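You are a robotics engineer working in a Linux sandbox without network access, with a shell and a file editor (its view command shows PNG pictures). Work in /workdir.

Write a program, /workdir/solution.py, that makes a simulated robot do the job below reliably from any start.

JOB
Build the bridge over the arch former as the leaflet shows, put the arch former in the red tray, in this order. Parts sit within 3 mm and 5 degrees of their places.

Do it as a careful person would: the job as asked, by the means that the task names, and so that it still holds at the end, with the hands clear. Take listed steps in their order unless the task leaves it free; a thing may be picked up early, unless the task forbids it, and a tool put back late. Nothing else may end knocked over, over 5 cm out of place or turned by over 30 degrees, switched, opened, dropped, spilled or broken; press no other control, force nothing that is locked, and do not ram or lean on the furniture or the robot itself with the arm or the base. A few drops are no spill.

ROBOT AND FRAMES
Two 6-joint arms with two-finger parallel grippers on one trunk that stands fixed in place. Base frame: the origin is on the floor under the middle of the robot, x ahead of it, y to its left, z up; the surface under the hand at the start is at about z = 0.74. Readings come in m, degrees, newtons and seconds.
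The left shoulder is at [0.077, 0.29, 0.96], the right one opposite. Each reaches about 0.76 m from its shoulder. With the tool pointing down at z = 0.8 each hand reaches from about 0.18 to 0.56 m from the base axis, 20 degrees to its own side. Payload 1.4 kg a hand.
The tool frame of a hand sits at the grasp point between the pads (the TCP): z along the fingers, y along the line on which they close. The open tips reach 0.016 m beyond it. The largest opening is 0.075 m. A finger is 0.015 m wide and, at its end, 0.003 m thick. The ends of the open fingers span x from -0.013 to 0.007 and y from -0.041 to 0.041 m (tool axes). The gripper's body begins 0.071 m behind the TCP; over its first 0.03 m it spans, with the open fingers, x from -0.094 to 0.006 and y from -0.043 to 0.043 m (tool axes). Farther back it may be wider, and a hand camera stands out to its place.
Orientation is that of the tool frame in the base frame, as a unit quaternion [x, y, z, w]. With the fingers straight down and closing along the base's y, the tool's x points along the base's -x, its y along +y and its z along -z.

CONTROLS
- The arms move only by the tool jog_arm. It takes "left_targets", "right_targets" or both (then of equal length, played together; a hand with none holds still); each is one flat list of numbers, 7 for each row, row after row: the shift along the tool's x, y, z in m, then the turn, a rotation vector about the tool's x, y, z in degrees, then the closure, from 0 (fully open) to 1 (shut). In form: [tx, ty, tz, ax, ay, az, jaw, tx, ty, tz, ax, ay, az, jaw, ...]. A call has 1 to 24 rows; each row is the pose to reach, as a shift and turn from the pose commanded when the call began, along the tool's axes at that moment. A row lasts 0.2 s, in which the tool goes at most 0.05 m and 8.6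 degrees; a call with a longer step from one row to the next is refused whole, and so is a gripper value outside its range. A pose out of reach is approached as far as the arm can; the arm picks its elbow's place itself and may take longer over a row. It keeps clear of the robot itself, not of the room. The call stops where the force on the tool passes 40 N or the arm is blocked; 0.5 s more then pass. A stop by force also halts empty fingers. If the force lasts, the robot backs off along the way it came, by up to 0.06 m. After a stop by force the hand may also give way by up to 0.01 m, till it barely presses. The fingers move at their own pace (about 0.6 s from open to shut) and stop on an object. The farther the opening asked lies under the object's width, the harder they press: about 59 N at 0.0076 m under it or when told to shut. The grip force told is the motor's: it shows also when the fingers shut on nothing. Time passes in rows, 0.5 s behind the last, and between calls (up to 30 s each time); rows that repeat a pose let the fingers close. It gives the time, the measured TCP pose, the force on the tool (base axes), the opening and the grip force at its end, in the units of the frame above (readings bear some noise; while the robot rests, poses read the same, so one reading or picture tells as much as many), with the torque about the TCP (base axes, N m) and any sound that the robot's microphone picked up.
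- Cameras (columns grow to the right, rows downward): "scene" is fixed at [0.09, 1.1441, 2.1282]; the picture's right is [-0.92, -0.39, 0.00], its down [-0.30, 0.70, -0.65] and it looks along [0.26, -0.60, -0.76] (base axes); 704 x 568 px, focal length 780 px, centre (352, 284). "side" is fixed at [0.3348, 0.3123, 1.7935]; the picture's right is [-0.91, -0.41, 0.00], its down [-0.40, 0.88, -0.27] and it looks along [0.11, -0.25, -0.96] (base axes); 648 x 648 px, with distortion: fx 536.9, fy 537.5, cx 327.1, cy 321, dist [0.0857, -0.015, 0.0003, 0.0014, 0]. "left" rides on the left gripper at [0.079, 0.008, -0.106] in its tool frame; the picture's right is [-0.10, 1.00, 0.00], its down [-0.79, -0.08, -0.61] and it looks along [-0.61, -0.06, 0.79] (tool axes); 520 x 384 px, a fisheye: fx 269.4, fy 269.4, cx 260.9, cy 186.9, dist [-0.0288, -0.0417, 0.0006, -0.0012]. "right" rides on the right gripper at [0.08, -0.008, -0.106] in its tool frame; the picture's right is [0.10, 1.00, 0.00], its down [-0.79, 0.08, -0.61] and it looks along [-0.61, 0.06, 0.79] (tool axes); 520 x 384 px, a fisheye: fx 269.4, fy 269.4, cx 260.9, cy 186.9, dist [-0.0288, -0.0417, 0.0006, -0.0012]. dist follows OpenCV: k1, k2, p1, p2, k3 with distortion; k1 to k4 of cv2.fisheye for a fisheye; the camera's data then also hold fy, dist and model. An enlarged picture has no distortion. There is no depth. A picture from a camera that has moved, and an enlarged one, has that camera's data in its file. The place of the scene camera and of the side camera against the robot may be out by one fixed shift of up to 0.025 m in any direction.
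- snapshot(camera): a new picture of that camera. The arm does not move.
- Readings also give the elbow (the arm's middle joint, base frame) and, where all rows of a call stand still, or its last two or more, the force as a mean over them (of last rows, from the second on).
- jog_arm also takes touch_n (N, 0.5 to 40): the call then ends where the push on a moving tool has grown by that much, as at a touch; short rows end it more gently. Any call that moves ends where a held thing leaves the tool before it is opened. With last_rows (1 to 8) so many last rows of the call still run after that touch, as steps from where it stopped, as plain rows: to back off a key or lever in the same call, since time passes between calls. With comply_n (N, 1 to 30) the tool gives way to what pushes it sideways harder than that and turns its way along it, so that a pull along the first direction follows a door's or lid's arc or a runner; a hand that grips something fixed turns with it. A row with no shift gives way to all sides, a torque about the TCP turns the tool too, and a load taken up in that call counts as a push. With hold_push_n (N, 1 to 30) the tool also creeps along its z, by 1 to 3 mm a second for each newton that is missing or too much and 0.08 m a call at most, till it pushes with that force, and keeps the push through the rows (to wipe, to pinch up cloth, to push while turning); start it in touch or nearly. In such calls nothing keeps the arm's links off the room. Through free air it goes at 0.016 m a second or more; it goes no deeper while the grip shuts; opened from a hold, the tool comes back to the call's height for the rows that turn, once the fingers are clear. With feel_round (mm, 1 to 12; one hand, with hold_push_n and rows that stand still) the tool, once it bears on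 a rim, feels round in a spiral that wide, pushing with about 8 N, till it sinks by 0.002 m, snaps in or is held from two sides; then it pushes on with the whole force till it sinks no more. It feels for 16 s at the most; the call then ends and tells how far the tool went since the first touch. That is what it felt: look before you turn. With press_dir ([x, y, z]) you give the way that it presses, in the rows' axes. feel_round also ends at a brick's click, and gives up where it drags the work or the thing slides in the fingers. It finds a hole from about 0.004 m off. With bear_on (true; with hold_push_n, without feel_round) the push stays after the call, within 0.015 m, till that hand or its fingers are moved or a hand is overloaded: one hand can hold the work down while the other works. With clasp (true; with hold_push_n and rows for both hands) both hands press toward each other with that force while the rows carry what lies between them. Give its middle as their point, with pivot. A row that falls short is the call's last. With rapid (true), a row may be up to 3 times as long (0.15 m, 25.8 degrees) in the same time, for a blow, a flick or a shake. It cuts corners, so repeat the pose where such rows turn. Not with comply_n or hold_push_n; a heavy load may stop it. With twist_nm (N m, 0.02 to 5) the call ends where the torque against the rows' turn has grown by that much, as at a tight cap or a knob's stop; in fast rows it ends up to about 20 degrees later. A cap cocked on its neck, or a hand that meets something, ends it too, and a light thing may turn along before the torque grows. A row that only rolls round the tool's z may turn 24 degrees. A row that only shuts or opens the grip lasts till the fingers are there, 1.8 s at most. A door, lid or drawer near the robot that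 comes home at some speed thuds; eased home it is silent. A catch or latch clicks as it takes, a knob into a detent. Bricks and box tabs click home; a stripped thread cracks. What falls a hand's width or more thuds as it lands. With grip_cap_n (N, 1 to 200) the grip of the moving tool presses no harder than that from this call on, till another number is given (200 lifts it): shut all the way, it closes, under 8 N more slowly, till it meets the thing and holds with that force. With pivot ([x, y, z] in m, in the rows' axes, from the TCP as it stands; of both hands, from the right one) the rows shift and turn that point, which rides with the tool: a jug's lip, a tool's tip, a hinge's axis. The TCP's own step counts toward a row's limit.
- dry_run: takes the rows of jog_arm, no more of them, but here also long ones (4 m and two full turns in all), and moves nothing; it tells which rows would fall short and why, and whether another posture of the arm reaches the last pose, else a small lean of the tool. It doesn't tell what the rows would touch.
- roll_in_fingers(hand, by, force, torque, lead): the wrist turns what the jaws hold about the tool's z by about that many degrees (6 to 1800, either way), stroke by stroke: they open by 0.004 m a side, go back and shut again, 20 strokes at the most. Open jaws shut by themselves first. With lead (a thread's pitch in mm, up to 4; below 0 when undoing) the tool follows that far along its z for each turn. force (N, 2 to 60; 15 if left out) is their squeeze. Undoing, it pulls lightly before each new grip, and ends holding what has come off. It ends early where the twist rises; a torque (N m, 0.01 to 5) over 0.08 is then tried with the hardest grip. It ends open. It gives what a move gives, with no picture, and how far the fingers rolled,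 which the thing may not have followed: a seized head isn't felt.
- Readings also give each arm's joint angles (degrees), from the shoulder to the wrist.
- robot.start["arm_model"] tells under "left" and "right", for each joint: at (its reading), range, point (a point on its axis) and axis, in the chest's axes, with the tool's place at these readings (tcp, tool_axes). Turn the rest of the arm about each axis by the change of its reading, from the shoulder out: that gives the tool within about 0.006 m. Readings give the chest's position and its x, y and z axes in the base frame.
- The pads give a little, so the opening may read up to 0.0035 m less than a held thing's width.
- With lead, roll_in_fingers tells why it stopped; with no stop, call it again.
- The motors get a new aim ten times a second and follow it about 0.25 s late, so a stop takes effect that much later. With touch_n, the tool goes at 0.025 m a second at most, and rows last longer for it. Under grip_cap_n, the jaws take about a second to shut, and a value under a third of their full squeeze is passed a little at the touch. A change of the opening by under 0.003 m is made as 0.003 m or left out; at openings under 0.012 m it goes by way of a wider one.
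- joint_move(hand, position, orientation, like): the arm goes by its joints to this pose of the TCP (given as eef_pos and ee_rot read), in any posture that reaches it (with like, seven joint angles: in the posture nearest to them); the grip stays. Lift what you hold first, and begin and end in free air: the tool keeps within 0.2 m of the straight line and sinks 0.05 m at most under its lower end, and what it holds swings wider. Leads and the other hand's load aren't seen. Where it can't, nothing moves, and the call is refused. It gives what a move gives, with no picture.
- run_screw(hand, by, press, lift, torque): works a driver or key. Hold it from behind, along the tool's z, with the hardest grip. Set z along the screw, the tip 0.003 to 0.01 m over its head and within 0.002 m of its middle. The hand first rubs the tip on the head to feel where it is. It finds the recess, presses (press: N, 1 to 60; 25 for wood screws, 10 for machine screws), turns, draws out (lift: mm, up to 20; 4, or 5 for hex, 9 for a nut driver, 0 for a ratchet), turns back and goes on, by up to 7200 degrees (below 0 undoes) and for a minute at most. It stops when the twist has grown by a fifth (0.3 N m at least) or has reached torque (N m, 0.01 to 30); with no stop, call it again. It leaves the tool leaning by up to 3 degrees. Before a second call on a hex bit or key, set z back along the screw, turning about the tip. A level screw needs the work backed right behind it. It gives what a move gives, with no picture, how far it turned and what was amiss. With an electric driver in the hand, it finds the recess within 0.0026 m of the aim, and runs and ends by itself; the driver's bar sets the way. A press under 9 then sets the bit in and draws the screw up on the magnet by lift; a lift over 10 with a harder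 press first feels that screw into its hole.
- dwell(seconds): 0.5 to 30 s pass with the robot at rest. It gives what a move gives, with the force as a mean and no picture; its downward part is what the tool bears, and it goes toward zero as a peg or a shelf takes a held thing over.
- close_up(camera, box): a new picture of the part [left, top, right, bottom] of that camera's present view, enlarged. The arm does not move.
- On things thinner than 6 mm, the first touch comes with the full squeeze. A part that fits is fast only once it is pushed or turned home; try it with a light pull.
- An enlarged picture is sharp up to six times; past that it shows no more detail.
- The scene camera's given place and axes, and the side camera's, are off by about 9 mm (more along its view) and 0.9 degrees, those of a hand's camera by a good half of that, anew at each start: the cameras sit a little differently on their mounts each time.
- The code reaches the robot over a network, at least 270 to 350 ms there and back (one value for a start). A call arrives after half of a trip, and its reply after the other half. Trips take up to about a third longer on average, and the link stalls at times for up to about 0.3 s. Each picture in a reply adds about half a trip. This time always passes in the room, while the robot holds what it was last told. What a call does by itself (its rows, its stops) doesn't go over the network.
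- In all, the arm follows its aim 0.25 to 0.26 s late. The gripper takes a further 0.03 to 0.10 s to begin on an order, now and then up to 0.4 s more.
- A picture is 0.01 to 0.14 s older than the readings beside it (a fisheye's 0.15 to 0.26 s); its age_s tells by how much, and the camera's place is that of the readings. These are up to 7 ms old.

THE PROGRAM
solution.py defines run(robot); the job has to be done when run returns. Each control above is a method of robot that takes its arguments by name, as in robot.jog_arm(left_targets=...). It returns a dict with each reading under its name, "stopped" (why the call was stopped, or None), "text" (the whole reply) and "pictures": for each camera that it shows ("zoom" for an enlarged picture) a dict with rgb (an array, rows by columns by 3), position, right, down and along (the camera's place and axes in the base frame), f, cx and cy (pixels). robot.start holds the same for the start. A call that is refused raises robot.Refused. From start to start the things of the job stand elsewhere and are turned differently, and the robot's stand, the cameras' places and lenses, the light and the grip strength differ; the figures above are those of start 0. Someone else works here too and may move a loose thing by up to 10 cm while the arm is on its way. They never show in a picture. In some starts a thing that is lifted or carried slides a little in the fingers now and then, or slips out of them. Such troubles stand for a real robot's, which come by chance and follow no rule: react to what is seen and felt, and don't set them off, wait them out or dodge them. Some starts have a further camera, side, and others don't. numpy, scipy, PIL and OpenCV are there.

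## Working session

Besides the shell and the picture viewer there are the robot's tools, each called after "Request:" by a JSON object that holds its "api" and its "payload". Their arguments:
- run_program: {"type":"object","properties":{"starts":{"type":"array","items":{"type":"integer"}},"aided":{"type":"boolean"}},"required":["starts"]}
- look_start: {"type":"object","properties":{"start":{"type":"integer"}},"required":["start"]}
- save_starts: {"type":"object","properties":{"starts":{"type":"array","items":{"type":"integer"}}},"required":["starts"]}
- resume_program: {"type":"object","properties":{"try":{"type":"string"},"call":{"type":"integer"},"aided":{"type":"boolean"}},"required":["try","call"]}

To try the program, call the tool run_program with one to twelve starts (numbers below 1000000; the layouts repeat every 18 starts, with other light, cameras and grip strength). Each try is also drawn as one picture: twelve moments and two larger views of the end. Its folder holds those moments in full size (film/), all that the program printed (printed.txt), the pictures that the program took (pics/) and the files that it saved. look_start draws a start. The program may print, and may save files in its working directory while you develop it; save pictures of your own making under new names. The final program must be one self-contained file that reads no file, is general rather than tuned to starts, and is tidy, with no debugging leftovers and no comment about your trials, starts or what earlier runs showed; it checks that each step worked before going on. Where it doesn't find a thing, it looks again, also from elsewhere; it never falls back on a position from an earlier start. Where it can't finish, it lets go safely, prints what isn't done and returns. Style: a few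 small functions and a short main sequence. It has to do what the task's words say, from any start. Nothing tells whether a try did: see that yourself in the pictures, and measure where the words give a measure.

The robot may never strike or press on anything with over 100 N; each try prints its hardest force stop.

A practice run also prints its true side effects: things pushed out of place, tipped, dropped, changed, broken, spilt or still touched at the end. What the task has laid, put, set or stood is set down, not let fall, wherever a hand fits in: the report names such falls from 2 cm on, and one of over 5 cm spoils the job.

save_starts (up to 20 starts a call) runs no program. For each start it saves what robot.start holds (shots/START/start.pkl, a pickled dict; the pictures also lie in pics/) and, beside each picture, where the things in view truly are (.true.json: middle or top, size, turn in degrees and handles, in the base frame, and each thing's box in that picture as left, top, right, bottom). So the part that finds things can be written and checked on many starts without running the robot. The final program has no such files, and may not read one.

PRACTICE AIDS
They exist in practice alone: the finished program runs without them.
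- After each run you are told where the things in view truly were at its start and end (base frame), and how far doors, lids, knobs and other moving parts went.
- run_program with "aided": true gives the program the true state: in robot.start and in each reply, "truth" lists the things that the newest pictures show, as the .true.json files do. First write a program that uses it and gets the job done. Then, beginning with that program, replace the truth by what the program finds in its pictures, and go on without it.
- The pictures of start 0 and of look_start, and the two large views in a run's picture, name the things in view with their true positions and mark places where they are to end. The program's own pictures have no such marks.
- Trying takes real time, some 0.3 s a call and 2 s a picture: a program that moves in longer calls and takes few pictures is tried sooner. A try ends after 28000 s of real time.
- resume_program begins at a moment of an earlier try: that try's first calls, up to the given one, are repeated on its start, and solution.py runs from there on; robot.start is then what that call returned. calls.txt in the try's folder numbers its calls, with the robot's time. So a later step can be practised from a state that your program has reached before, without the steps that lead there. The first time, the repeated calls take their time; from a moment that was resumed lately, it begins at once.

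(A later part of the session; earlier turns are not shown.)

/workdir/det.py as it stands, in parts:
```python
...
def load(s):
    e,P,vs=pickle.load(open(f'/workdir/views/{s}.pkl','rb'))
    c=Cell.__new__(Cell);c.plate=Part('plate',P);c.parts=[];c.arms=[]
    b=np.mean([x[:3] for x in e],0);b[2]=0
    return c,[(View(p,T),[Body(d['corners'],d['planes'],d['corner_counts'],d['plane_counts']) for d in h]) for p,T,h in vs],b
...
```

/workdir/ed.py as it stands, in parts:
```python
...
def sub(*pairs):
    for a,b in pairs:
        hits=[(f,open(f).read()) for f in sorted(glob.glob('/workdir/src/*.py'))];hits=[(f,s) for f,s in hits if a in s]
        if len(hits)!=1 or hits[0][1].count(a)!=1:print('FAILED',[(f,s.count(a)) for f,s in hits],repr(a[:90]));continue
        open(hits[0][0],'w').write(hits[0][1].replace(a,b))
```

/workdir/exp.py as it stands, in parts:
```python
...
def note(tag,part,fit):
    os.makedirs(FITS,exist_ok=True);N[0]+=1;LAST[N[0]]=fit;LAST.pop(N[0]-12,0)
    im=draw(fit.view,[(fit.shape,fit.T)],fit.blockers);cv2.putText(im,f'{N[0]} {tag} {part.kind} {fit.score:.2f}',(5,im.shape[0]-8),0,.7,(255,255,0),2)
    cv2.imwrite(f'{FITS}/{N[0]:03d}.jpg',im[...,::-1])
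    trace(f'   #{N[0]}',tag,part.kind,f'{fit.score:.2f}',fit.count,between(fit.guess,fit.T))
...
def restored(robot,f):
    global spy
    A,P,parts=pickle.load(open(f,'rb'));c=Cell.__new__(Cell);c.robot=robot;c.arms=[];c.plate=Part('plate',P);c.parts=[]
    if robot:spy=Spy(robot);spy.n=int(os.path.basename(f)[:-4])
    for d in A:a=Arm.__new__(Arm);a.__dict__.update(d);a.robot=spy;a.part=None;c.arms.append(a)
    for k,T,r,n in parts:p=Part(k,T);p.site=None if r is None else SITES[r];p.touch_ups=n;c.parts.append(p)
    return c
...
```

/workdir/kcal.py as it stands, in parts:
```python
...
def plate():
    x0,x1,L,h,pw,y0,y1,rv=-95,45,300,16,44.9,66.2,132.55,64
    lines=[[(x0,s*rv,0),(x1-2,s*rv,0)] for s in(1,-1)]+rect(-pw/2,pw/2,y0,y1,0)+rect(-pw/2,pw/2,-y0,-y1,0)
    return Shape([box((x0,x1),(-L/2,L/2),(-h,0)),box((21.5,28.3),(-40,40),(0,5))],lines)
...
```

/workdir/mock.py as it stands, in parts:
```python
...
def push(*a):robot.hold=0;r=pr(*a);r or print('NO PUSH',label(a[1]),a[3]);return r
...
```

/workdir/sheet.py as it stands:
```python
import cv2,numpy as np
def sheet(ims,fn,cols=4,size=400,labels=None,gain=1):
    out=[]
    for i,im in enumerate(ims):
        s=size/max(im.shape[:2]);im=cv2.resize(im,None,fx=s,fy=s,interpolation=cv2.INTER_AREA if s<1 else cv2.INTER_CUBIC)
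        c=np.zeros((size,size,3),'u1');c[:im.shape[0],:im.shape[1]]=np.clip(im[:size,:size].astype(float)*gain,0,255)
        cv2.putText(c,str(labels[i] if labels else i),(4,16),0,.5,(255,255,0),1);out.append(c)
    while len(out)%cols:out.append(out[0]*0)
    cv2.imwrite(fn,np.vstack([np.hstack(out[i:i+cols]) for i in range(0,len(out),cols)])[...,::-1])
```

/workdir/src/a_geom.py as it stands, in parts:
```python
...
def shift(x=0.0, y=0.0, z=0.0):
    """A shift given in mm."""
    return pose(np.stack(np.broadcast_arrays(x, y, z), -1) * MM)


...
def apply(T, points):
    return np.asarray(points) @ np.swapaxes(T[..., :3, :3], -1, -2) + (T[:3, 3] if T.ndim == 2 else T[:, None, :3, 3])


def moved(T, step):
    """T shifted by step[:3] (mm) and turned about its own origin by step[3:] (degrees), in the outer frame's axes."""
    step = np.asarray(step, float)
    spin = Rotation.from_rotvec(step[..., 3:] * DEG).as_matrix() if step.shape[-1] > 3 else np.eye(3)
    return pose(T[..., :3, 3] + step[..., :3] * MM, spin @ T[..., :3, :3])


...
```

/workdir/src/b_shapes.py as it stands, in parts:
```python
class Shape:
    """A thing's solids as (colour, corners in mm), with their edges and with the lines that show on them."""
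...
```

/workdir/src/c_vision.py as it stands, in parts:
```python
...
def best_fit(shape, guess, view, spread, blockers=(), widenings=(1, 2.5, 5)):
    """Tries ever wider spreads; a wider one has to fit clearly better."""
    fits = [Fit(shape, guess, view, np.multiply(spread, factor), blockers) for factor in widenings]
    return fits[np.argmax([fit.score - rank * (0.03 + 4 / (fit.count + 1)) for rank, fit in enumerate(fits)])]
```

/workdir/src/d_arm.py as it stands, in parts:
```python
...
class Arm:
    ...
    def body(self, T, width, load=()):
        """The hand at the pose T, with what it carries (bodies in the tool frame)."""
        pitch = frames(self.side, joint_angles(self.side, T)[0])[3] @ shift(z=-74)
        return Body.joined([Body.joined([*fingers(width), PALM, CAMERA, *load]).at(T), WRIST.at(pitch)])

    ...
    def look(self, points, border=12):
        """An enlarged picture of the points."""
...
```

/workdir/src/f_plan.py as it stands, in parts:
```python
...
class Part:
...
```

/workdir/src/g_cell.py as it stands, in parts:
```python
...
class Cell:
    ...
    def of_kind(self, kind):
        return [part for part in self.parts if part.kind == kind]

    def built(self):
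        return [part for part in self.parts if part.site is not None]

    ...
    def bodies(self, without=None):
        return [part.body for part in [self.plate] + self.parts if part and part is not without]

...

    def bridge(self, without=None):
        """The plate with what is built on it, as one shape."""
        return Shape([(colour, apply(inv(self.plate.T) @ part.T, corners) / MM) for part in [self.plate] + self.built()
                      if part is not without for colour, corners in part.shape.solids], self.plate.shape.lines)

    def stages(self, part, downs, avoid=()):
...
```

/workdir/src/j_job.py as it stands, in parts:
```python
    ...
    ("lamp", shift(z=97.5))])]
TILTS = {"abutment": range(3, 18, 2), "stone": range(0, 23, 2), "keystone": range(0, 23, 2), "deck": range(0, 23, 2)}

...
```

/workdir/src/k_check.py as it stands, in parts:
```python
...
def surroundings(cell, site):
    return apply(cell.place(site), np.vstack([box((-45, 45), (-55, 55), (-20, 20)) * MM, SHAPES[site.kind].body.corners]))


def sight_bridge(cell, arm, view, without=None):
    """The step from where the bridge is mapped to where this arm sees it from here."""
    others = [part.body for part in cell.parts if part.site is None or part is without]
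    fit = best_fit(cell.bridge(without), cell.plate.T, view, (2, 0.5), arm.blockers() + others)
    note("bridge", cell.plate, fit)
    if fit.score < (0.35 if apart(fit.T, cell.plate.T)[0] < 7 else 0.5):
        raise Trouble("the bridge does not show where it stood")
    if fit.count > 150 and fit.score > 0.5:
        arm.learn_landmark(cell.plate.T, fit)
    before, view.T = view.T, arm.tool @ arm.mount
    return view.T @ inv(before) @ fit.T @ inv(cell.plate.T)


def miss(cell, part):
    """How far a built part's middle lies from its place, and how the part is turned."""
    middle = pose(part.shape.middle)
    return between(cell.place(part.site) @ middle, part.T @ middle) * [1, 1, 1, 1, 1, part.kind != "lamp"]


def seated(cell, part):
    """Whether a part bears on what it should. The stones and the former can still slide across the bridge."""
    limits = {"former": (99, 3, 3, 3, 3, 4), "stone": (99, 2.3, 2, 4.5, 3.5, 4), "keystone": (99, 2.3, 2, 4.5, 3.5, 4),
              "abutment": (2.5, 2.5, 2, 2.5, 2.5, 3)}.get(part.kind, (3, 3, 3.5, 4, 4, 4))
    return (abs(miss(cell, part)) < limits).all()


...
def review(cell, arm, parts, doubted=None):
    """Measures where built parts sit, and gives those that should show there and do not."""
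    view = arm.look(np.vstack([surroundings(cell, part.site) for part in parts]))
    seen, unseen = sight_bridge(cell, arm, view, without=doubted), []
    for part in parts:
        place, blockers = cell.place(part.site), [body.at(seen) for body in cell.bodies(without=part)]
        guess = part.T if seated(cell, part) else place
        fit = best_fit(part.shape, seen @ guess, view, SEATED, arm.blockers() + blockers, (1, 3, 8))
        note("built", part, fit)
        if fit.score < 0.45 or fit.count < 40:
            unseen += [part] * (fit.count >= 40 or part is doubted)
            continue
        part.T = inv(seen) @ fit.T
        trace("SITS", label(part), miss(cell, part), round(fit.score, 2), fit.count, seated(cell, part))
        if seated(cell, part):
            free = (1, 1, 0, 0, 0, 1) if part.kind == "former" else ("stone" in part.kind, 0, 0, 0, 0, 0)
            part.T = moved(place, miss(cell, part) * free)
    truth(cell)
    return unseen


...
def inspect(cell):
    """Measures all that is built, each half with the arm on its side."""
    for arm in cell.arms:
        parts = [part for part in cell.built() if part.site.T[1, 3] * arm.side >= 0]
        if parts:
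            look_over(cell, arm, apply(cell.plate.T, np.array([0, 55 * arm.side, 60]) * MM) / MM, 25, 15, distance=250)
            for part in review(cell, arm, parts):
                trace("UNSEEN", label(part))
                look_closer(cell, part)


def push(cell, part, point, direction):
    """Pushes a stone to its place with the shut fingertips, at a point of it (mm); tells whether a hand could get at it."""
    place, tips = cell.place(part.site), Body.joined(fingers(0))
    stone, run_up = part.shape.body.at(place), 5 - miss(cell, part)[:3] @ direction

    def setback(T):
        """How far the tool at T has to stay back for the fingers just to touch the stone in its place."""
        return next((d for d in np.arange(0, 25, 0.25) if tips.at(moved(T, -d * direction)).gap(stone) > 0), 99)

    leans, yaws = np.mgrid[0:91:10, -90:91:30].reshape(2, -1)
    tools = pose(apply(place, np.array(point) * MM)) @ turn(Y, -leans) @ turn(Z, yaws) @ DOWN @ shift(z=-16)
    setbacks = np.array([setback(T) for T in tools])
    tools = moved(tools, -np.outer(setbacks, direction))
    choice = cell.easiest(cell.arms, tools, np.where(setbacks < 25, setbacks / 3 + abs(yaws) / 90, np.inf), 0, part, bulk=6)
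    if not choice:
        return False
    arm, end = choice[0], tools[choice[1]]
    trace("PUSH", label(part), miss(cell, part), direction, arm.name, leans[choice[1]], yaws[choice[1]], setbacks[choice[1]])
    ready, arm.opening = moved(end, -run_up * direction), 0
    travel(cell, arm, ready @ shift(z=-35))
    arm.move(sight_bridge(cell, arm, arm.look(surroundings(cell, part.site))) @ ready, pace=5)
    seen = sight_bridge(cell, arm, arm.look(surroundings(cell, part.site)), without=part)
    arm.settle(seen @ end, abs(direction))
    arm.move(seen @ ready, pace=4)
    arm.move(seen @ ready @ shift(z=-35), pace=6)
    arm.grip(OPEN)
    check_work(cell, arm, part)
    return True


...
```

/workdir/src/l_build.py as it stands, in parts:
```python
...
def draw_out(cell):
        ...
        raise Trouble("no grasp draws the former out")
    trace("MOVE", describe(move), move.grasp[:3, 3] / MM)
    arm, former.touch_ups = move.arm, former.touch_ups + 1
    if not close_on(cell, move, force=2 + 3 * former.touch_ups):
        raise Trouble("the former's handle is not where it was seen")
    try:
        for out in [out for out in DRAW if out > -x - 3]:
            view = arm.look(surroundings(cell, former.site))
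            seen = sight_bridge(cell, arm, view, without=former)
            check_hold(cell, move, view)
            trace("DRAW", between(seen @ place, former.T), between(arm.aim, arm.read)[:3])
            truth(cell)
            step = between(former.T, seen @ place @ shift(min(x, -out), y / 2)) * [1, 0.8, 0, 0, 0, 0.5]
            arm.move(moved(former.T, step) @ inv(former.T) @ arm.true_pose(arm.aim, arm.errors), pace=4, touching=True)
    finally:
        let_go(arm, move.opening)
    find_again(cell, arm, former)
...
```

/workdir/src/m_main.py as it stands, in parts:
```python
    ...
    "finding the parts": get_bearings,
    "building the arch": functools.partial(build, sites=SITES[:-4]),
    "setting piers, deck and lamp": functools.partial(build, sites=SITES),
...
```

View /tmp/s.png

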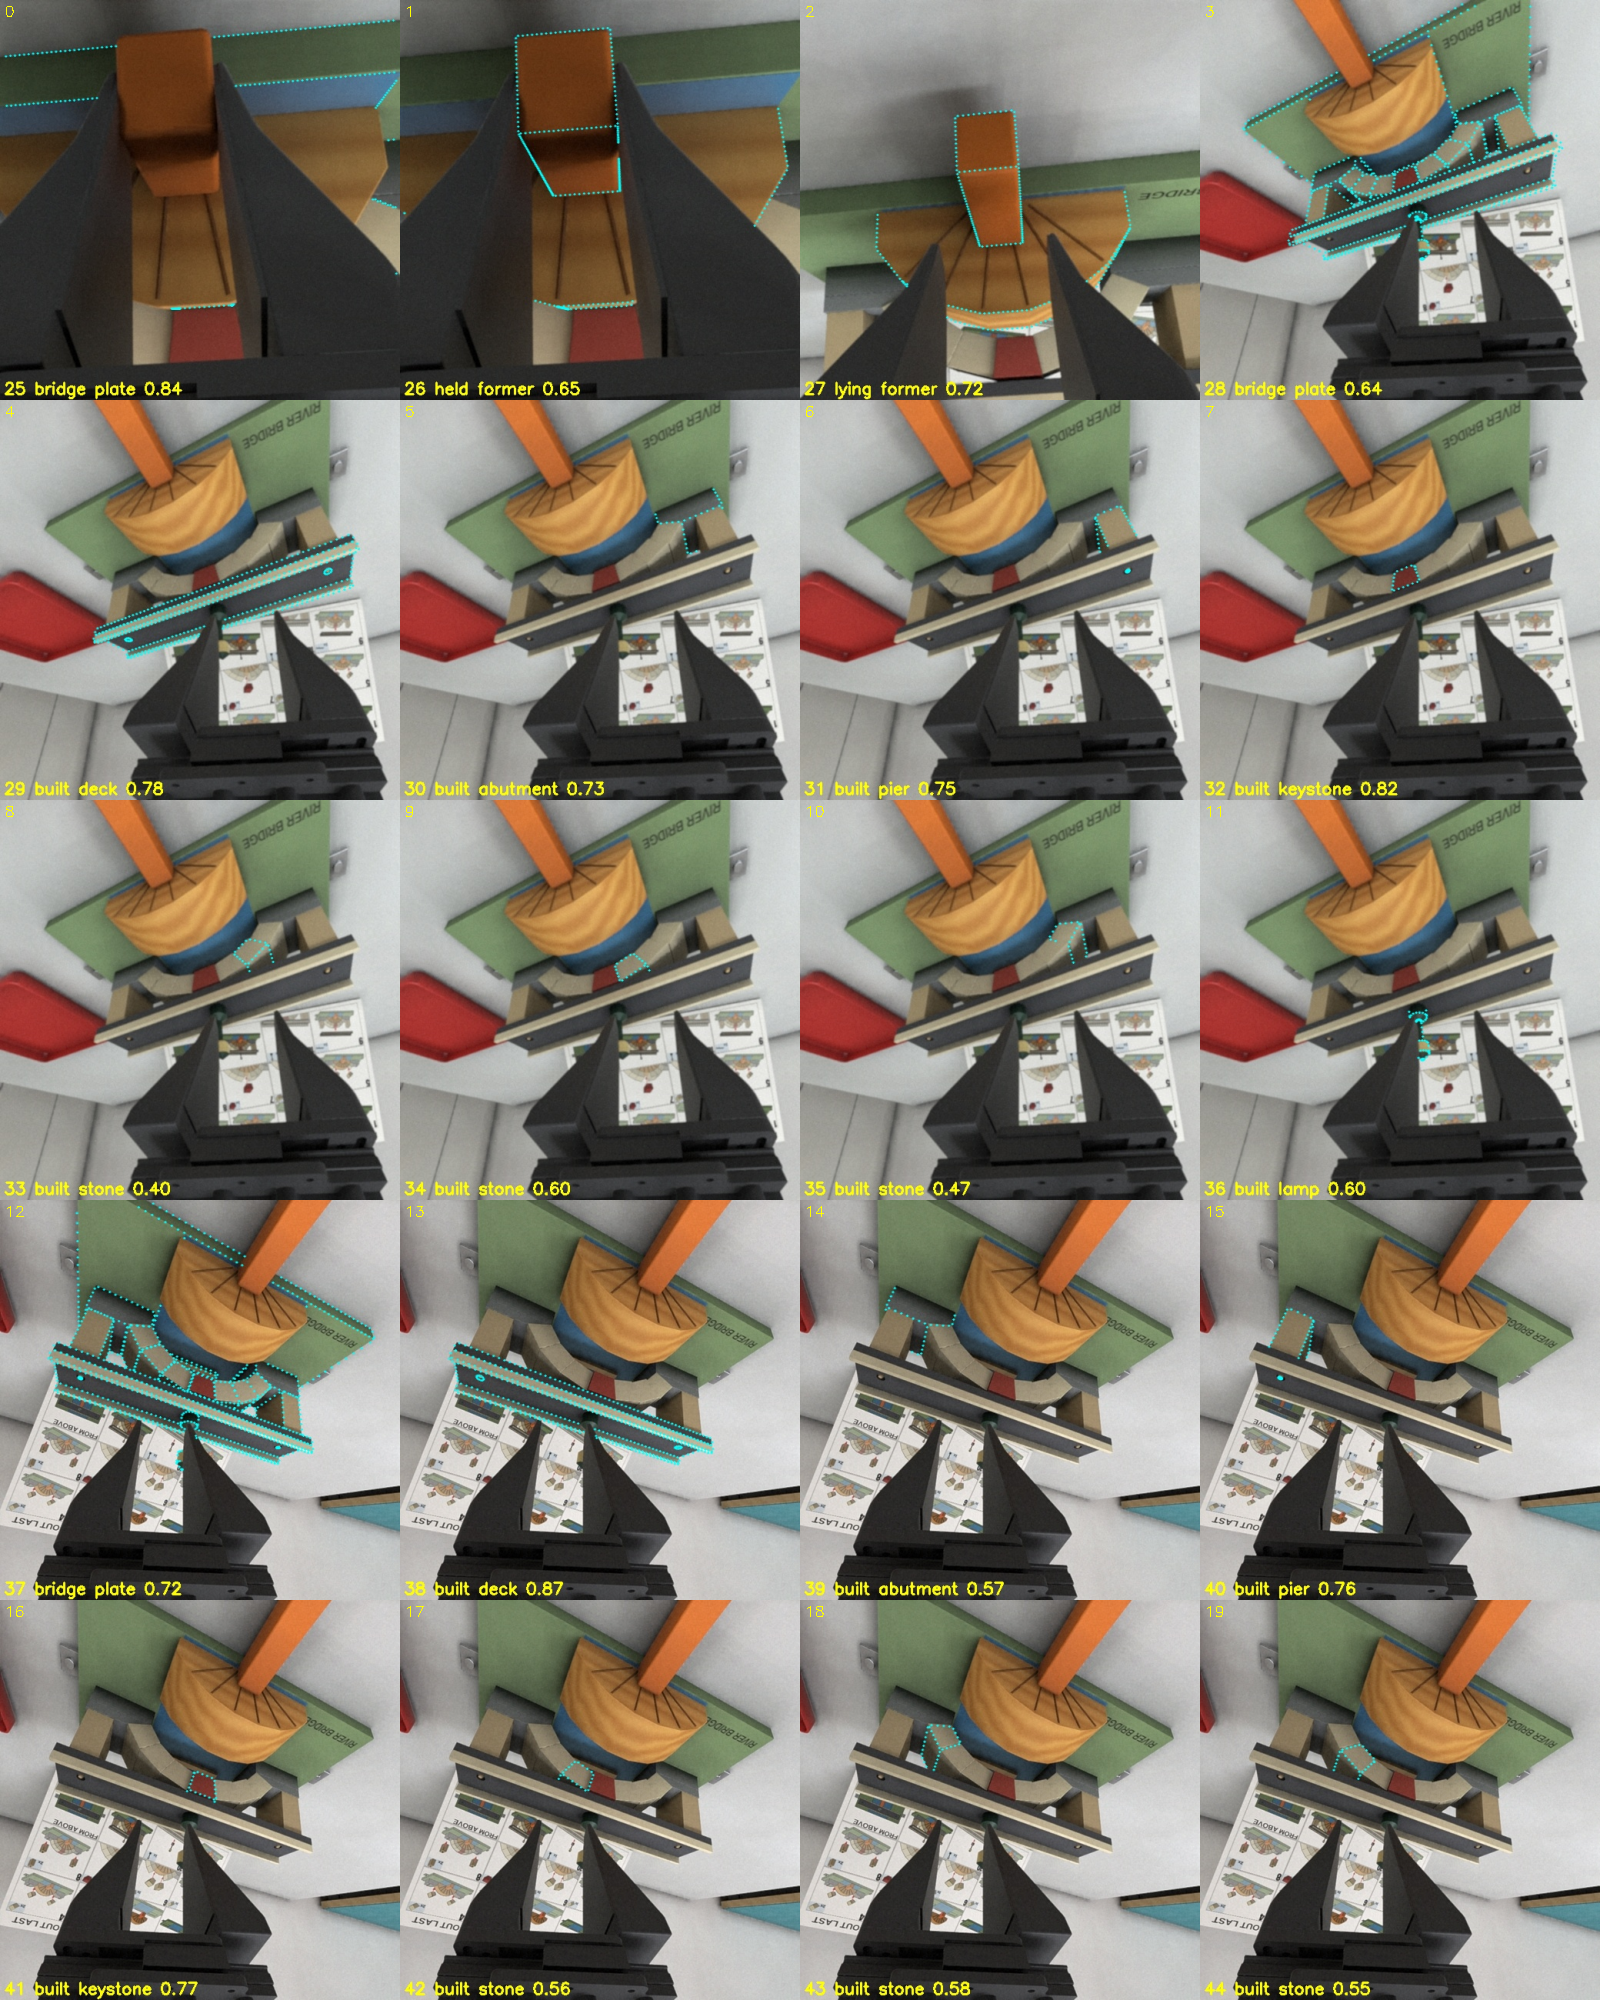

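```bash
cd /workdir; cat stats.py; cat runs/025_start*/log.txt | grep -E '#[0-9]+ built (stone|keystone)' | awk '{print $4,$5,$6}' | python3 -c "
import sys,numpy as np
R=[l.split() for l in sys.stdin]
for k in ('stone','keystone'):
    a=np.array([[float(r[1]),int(r[2])] for r in R if r[0]==k])
    for lo,hi in((0,40),(40,70),(70,110),(110,999)):
        s=a[(a[:,1]>=lo)&(a[:,1]<hi),0]
        if len(s):print(k,lo,hi,len(s),np.percentile(s,[0,2,5,10,25,50,90]).round(2))
"
```

```text
import re,glob,sys,numpy as np
def arr(l):return np.array(re.findall(r'-?\d+\.?\d*(?:e-?\d+)?',l[l.index('[',2):l.index(']',l.index('[',2))]),float)
rows=[]
for d in sorted(sum((glob.glob(f'/workdir/runs/{r}*') for r in sys.argv[2:]),[])):
    cur=None
    for l in open(d+'/log.txt'):
        if ' MOVE ' in l:cur=dict(run=d[-3:],arm=l.split()[2][0],kind=l.split()[3],w=l.split()[4],n=0)
        elif cur is None:continue
        elif '  goal' in l:cur['goal']=arr(l)
        elif 'end miss' in l:cur['end']=arr(l);cur['n']+=1;cur['proud']=float(l.split()[-1])
        elif 'SITS' in l and 'end' in cur and 'sits' not in cur:cur['sits']=arr(l);cur['rank']=int(re.search(r'SITS \D+(\d+)',l)[1])
        elif 'TRUTH' in l and 'sits' in cur:
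            m=re.search(r' [a-z]%d\(([^ ]+) y(\S+) t(\d+)'%cur['rank'],l)
            if m:cur['true']=np.array(m[1].split(','),float);cur['yaw']=(float(m[2])%180)-90;rows.append(cur)
            cur=None
        elif 'TROUBLE' in l:cur=None
R=[r for r in rows if re.search(sys.argv[1],r['kind'])]
for r in R:r['tilt']=np.hypot(*r['goal'][3:5]) if abs(r['goal'][5])<90 else -1
for r in sorted(R,key=lambda r:(round(r['tilt']),r['rank'])):
    if r['tilt']>1 or abs(r['true'][0])>1 or r['n']>1 or abs(r['goal'][2])>1 or abs(r['yaw'])>1:print(r['run'],r['arm'],r['w'],r['rank'],f"t{r['tilt']:.0f} dz{r['goal'][2]:.0f} n{r['n']} end",r['end'][[0,2]].round(1),'sits',r['sits'][0].round(1),'true',r['true'][0],r['yaw'])
F=[r for r in R if r['tilt']<=1];print(len(F),'flat: true x',np.mean([r['true'][0] for r in F]).round(2),np.std([r['true'][0] for r in F]).round(2),'vision err',np.mean([r['sits'][0]-r['true'][0] for r in R]).round(2),np.std([r['sits'][0]-r['true'][0] for r in R]).round(2))
stone 0 40 59 [0.   0.   0.   0.   0.   0.54 0.86]
stone 40 70 142 [0.1  0.19 0.35 0.41 0.53 0.64 0.85]
stone 70 110 135 [0.09 0.2  0.27 0.55 0.68 0.77 0.92]
stone 110 999 91 [0.15 0.18 0.26 0.33 0.6  0.74 0.88]
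keystone 0 40 34 [0.   0.   0.   0.   0.   0.45 0.89]
keystone 40 70 27 [0.35 0.5  0.64 0.67 0.73 0.82 0.86]
keystone 70 110 16 [0.42 0.48 0.57 0.66 0.72 0.82 0.94]
keystone 110 999 7 [0.31 0.31 0.32 0.33 0.54 0.81 0.87]
```

```bash
cd /workdir; cp -r src old/src_ctx7; python3 - <<'E'
from ed import sub
sub(('''    def bridge(self, without=None):
        """The plate with what is built on it, as one shape."""
        return Shape([(colour, apply(inv(self.plate.T) @ part.T, corners) / MM) for part in [self.plate] + self.built()
                      if part is not without for colour, corners in part.shape.solids], self.plate.shape.lines)
''','''    def bridge(self, without=()):
        """The plate with what is built on it, as one shape."""
        return Shape([(colour, apply(inv(self.plate.T) @ part.T, corners) / MM) for part in [self.plate] + self.built()
                      if part not in without for colour, corners in part.shape.solids], self.plate.shape.lines)
'''),
('''def sight_bridge(cell, arm, view, without=None):''','''def sight_bridge(cell, arm, view, without=()):'''),
('''if part.site is None or part is without]
    fit = best_fit(cell.bridge''','''if part.site is None or part in without]
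    fit = best_fit(cell.bridge'''),
('''    seen, unseen = sight_bridge(cell, arm, view, without=doubted), []
    for part in parts:
        place, blockers = cell.place(part.site), [body.at(seen) for body in cell.bodies(without=part)]
        guess = part.T if seated(cell, part) else place
        fit = best_fit(part.shape, seen @ guess, view, SEATED, arm.blockers() + blockers, (1, 3, 8))
        note("built", part, fit)
''','''    later = [other for other in cell.built() if other.site.rank > max(9, *(part.site.rank for part in parts))]
    seen, unseen = sight_bridge(cell, arm, view, without=[doubted] + later), []
    for part in parts:
        place, blockers = cell.place(part.site), arm.blockers() + [body.at(seen) for body in cell.bodies(without=part)]
        guess = seen @ (part.T if seated(cell, part) else place)
        fit = best_fit(part.shape, guess, view, SEATED, blockers, (1, 3, 8))
        if 5 < fit.count < 60:
            fit = best_fit(part.shape, guess, arm.look(apply(guess, part.shape.body.corners)), SEATED, blockers, (1, 3, 8))
        note("built", part, fit)
'''),
('''    """Measures all that is built, each half with the arm on its side."""
    for arm in cell.arms:
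        parts = [part for part in cell.built() if part.site.T[1, 3] * arm.side >= 0]
        if parts:
''','''    """Measures all that is built, the arch and what stands above it, each half with the arm on its side."""
    for arm, sites in itertools.product(cell.arms, (ARCH, SITES[len(ARCH):])):
        parts = [part for part in cell.built() if part.site.rank in [site.rank for site in sites] and part.site.T[1, 3] * arm.side >= 0]
        if parts:
'''),
('''TILTS = {''','''ARCH = SITES[:-4]
TILTS = {'''),
('''functools.partial(build, sites=SITES[:-4])''','''functools.partial(build, sites=ARCH)'''),
('''surroundings(cell, part.site)), without=part)
    arm.settle''','''surroundings(cell, part.site)), without=[part])
    arm.settle'''),
('''seen = sight_bridge(cell, arm, view, without=former)''','''seen = sight_bridge(cell, arm, view, without=[former])'''),
)
E
grep -n "Site = \|Site(" src/*.py; cat ed.py
```

```text
src/j_job.py:5:Site = collections.namedtuple("Site", "rank kind T")
src/j_job.py:6:SITES = [Site(rank, *entry) for rank, entry in enumerate([
import glob
def sub(*pairs):
    for a,b in pairs:
        hits=[(f,open(f).read()) for f in sorted(glob.glob('/workdir/src/*.py'))];hits=[(f,s) for f,s in hits if a in s]
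        if len(hits)!=1 or hits[0][1].count(a)!=1:print('FAILED',[(f,s.count(a)) for f,s in hits],repr(a[:90]));continue
        open(hits[0][0],'w').write(hits[0][1].replace(a,b))
```

```bash
cd /workdir; python3 - <<'E'
from ed import sub
sub(('''    later = [other for other in cell.built() if other.site.rank > max(9, *(part.site.rank for part in parts))]
    seen, unseen = sight_bridge(cell, arm, view, without=[doubted] + later), []
''','''    above = [other for other in cell.built() if other.site not in ARCH and parts[0].site in ARCH]
    seen, unseen = sight_bridge(cell, arm, view, without=[doubted] + above), []
'''),
('''part.site.rank in [site.rank for site in sites] and''','''part.site in sites and'''),
('''    return [site for site in sites if not any(part.site is site for part in cell.parts)]''','''    return [site for site in sites if site not in [part.site for part in cell.parts]]'''))
E
cat > pushtest.py <<'E'
# which pushes are possible after the pull, per layout
import exp,sys
from exp import *
class R:pass
for L in map(int,sys.argv[1:]):
    e,P,parts=pickle.load(open(f'/workdir/cells/{L}.pkl','rb'))
    c=restored(None,'/workdir/runs/025_start109/snaps/466.pkl');c.plate.T=P
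    for a,x in zip(c.arms,e):a.errors=x
    c.parts=[Part('tray',[T for k,T in parts if k=='tray'][0])]
    for s in SITES:p=Part(s.kind,c.place(s));p.site=s;c.parts.append(p)
    f=c.of_kind('former')[0];f.site=None
    class Stop(Exception):pass
    def travel(*a):raise Stop
    exp.travel=travel;exp.trace=lambda *a:print(L,a[1],a[3],*a[4:],end=' | ')
    for fx in(-68,-900):
        f.T=P@shift(fx)
        for r in(9,8,7,6,5,3):
            p=[p for p in c.built() if p.site.rank==r][0];p.T=moved(c.place(p.site),[-2.5,0,0])
            try:push(c,p,(-22,0,11),X);print(L,r,'NO',end=' | ')
            except Stop:pass
        print()
E
export OMP_NUM_THREADS=1 OPENBLAS_NUM_THREADS=1; time python3 pushtest.py 9 1 2 16 0 8 5 6 7 | sed 's/\[1. 0. 0.\]//g'
```

```text
9 keys9  right 50 90 2.0 | 9 ston8  right 20 90 3.0 | 9 ston7  left 20 -90 3.0 | 9 ston6  left 40 60 4.75 | 9 ston5  right 70 -90 1.25 | 9 ston3  right 50 -60 4.0 | 
9 keys9  right 60 90 1.75 | 9 ston8  right 20 90 3.0 | 9 ston7  left 20 -90 3.0 | 9 ston6  left 40 60 4.75 | 9 ston5  right 40 -60 4.75 | 9 ston3  right 50 -60 4.0 | 
1 keys9  left 50 -90 2.0 | 1 ston8  right 40 90 2.5 | 1 ston7  left 20 -90 3.0 | 1 ston6  left 70 90 1.25 | 1 ston5  left 70 -90 1.25 | 1 ston3  right 50 -60 4.0 | 
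1 keys9  right 60 90 1.75 | 1 ston8  right 40 90 2.5 | 1 ston7  left 20 -90 3.0 | 1 ston6  left 70 90 1.25 | 1 ston5  right 40 -60 4.75 | 1 ston3  right 50 -60 4.0 | 
2 keys9  right 50 90 2.0 | 2 ston8  right 20 90 3.0 | 2 ston7  right 20 -90 3.0 | 2 ston6  right 70 90 1.25 | 2 ston5  right 40 -60 4.75 | 2 ston3  right 50 -60 4.0 | 
2 keys9  right 60 90 1.75 | 2 ston8  right 20 90 3.0 | 2 ston7  right 20 -90 3.0 | 2 ston6  right 70 90 1.25 | 2 ston5  right 40 -60 4.75 | 2 ston3  right 50 -60 4.0 | 
16 keys9  left 50 -90 2.0 | 16 ston8  left 50 90 2.0 | 16 ston7  left 20 -90 3.0 | 16 ston6  left 70 90 1.25 | 16 ston5  left 70 -90 1.25 | 16 ston3  left 50 -60 4.0 | 
16 keys9  left 60 -90 1.75 | 16 ston8  left 50 90 2.0 | 16 ston7  left 20 -90 3.0 | 16 ston6  left 70 90 1.25 | 16 ston5  left 40 -60 4.75 | 16 ston3  right 80 -90 0.75 | 
0 keys9  left 50 -90 2.0 | 0 ston8  right 50 90 2.0 | 0 ston7  left 30 -90 2.75 | 0 ston6  left 70 90 1.25 | 0 ston5  left 70 -90 1.25 | 0 ston3  left 50 -60 4.0 | 
0 keys9  left 60 -90 1.75 | 0 ston8  right 50 90 2.0 | 0 ston7  left 30 -90 2.75 | 0 ston6  left 70 90 1.25 | 0 ston5  left 40 -60 4.75 | 0 ston3  left 80 -90 0.75 | 
8 keys9  left 50 -90 2.0 | 8 ston8  right 30 90 2.75 | 8 ston7  left 50 -90 2.0 | 8 ston6  left 70 90 1.25 | 8 ston5  right 70 -90 1.25 | 8 ston3  right 50 -60 4.0 | 
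8 keys9  left 60 -90 1.75 | 8 ston8  right 30 90 2.75 | 8 ston7  left 50 -90 2.0 | 8 ston6  left 70 90 1.25 | 8 ston5  right 40 -60 4.75 | 8 ston3  right 50 -60 4.0 | 
5 keys9  left 50 -90 2.0 | 5 ston8  right 60 90 1.75 | 5 ston7  left 50 -90 2.0 | 5 ston6  left 70 90 1.25 | 5 ston5  left 70 -90 1.25 | 5 ston3  right 50 -60 4.0 | 
5 keys9  left 60 -90 1.75 | 5 ston8  right 60 90 1.75 | 5 ston7  left 50 -90 2.0 | 5 ston6  left 70 90 1.25 | 5 ston5  right 40 -60 4.75 | 5 ston3  left 80 -90 0.75 | 
6 keys9  left 50 -90 2.0 | 6 ston8  left 50 90 2.0 | 6 ston7  left 40 -90 2.5 | 6 ston6  left 70 90 1.25 | 6 ston5  left 70 -90 1.25 | 6 ston3  right 50 -60 4.0 | 
6 keys9  left 60 -90 1.75 | 6 ston8  left 50 90 2.0 | 6 ston7  left 40 -90 2.5 | 6 ston6  left 70 90 1.25 | 6 ston5  right 40 -60 4.75 | 6 ston3  right 80 -90 0.75 | 
7 keys9  left 50 -90 2.0 | 7 ston8  left 50 90 2.0 | 7 ston7  left 40 -90 2.5 | 7 ston6  left 70 90 1.25 | 7 ston5  left 70 -90 1.25 | 7 ston3  right 50 -60 4.0 | 
7 keys9  left 60 90 1.75 | 7 ston8  left 50 90 2.0 | 7 ston7  left 40 -90 2.5 | 7 ston6  left 70 90 1.25 | 7 ston5  right 40 -60 4.75 | 7 ston3  right 80 -90 0.75 | 
real	0m9.606s
user	0m9.253s
sys	0m0.274s
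```

```bash
cd /workdir; python3 - <<'E'
from ed import sub
sub(('''and abs(miss(cell, part)[0]) > 2]''','''and abs(miss(cell, part)[0]) > SLID]'''),
('''may be from its place
''','''may be from its place
SLID = 2.0                                        # mm across the bridge, from which on a stone is pushed back
'''))
E
echo '{"109":{"snap":"025_start109/snaps/466.pkl","step":3,"code":"globals().update(SLID=1.5)"}}' > resume.json; export OMP_NUM_THREADS=1 OPENBLAS_NUM_THREADS=1; python3 mock.py 1 | tail -5
```

```text
[332] STEP 4
[341] STEP 5
[341] MOVE right former w22 twist 0 from [468.85  24.19] to [ 563.09 -323.76  743.25] last=True tilt 0 lean d24 real 39 cpu 39 sim 491
The bridge stands and the former lies in the tray.
calls 362 pics 120 rows 2593 cpu 40.775320243 True
```

Request:
{"api": "resume_program", "payload": {"try": "025_start109", "call": 466, "aided": true}}

```text
start 109: the program ran to its end; ended at 2178 s after 510 calls; force stops 0; side effects: none; picture: runs/030_start109/film.png
truly, at the start (base frame, m): abutment block middle [0.347, -0.221, 0.764], turned -14.0 degrees; abutment block middle [0.307, -0.306, 0.764], turned 24.0 degrees; arch stone middle [0.387, -0.024, 0.753], turned -62.0 degrees; arch stone middle [0.388, 0.077, 0.753], turned 10.0 degrees; arch stone middle [0.334, 0.392, 0.753], turned -173.0 degrees; arch stone middle [0.379, 0.325, 0.753], turned 21.0 degrees; arch stone middle [0.608, 0.218, 0.753], turned 175.0 degrees; arch stone middle [0.341, 0.238, 0.753], turned -147.0 degrees; keystone middle [0.536, 0.415, 0.753], turned 86.0 degrees; bridge pier middle [0.396, -0.142, 0.772], turned 23.0 degrees; bridge pier middle [0.46, -0.125, 0.772], turned 9.0 degrees; road deck middle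 [0.316, 0.033, 0.749], turned -91.0 degrees; model lamp post middle [0.417, -0.263, 0.77], turned 70.0 degrees; arch former middle [0.533, 0.114, 0.786], turned -10.0 degrees; red tray top [0.54, -0.285, 0.744], turned -90.0 degrees; red tray middle [0.54, -0.285, 0.752], turned -90.0 degrees
truly, at the end (base frame, m): abutment block middle [0.53, -0.05, 0.774], turned -90.0 degrees; abutment block middle [0.53, 0.15, 0.774], turned 90.0 degrees; arch stone middle [0.529, -0.021, 0.795], turned 90.0 degrees; arch stone middle [0.53, -0.001, 0.814], turned 90.0 degrees; arch stone middle [0.53, 0.122, 0.795], turned -90.0 degrees; arch stone middle [0.53, 0.101, 0.813], turned -90.0 degrees; arch stone middle [0.529, 0.077, 0.825], turned -90.0 degrees; arch stone middle [0.53, 0.023, 0.825], turned -90.0 degrees; keystone middle [0.53, 0.05, 0.828], turned -90.0 degrees; bridge pier middle [0.531, 0.168, 0.822], turned 90.0 degrees; bridge pier middle [0.53, -0.067, 0.822], turned -90.0 degrees; road deck middle [0.531, 0.051, 0.854], turned 90.0 degrees; model lamp post middle [0.531, 0.051, 0.884], turned 107.0 degrees; arch former middle [0.426, 0.05, 0.786], turned -90.0 degrees; red tray top [0.54, -0.285, 0.744], turned -90.0 degrees; red tray middle [0.54, -0.285, 0.752], turned -90.0 degrees
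Not done: putting the former in the tray. The trouble: no grasp takes the former there.
```

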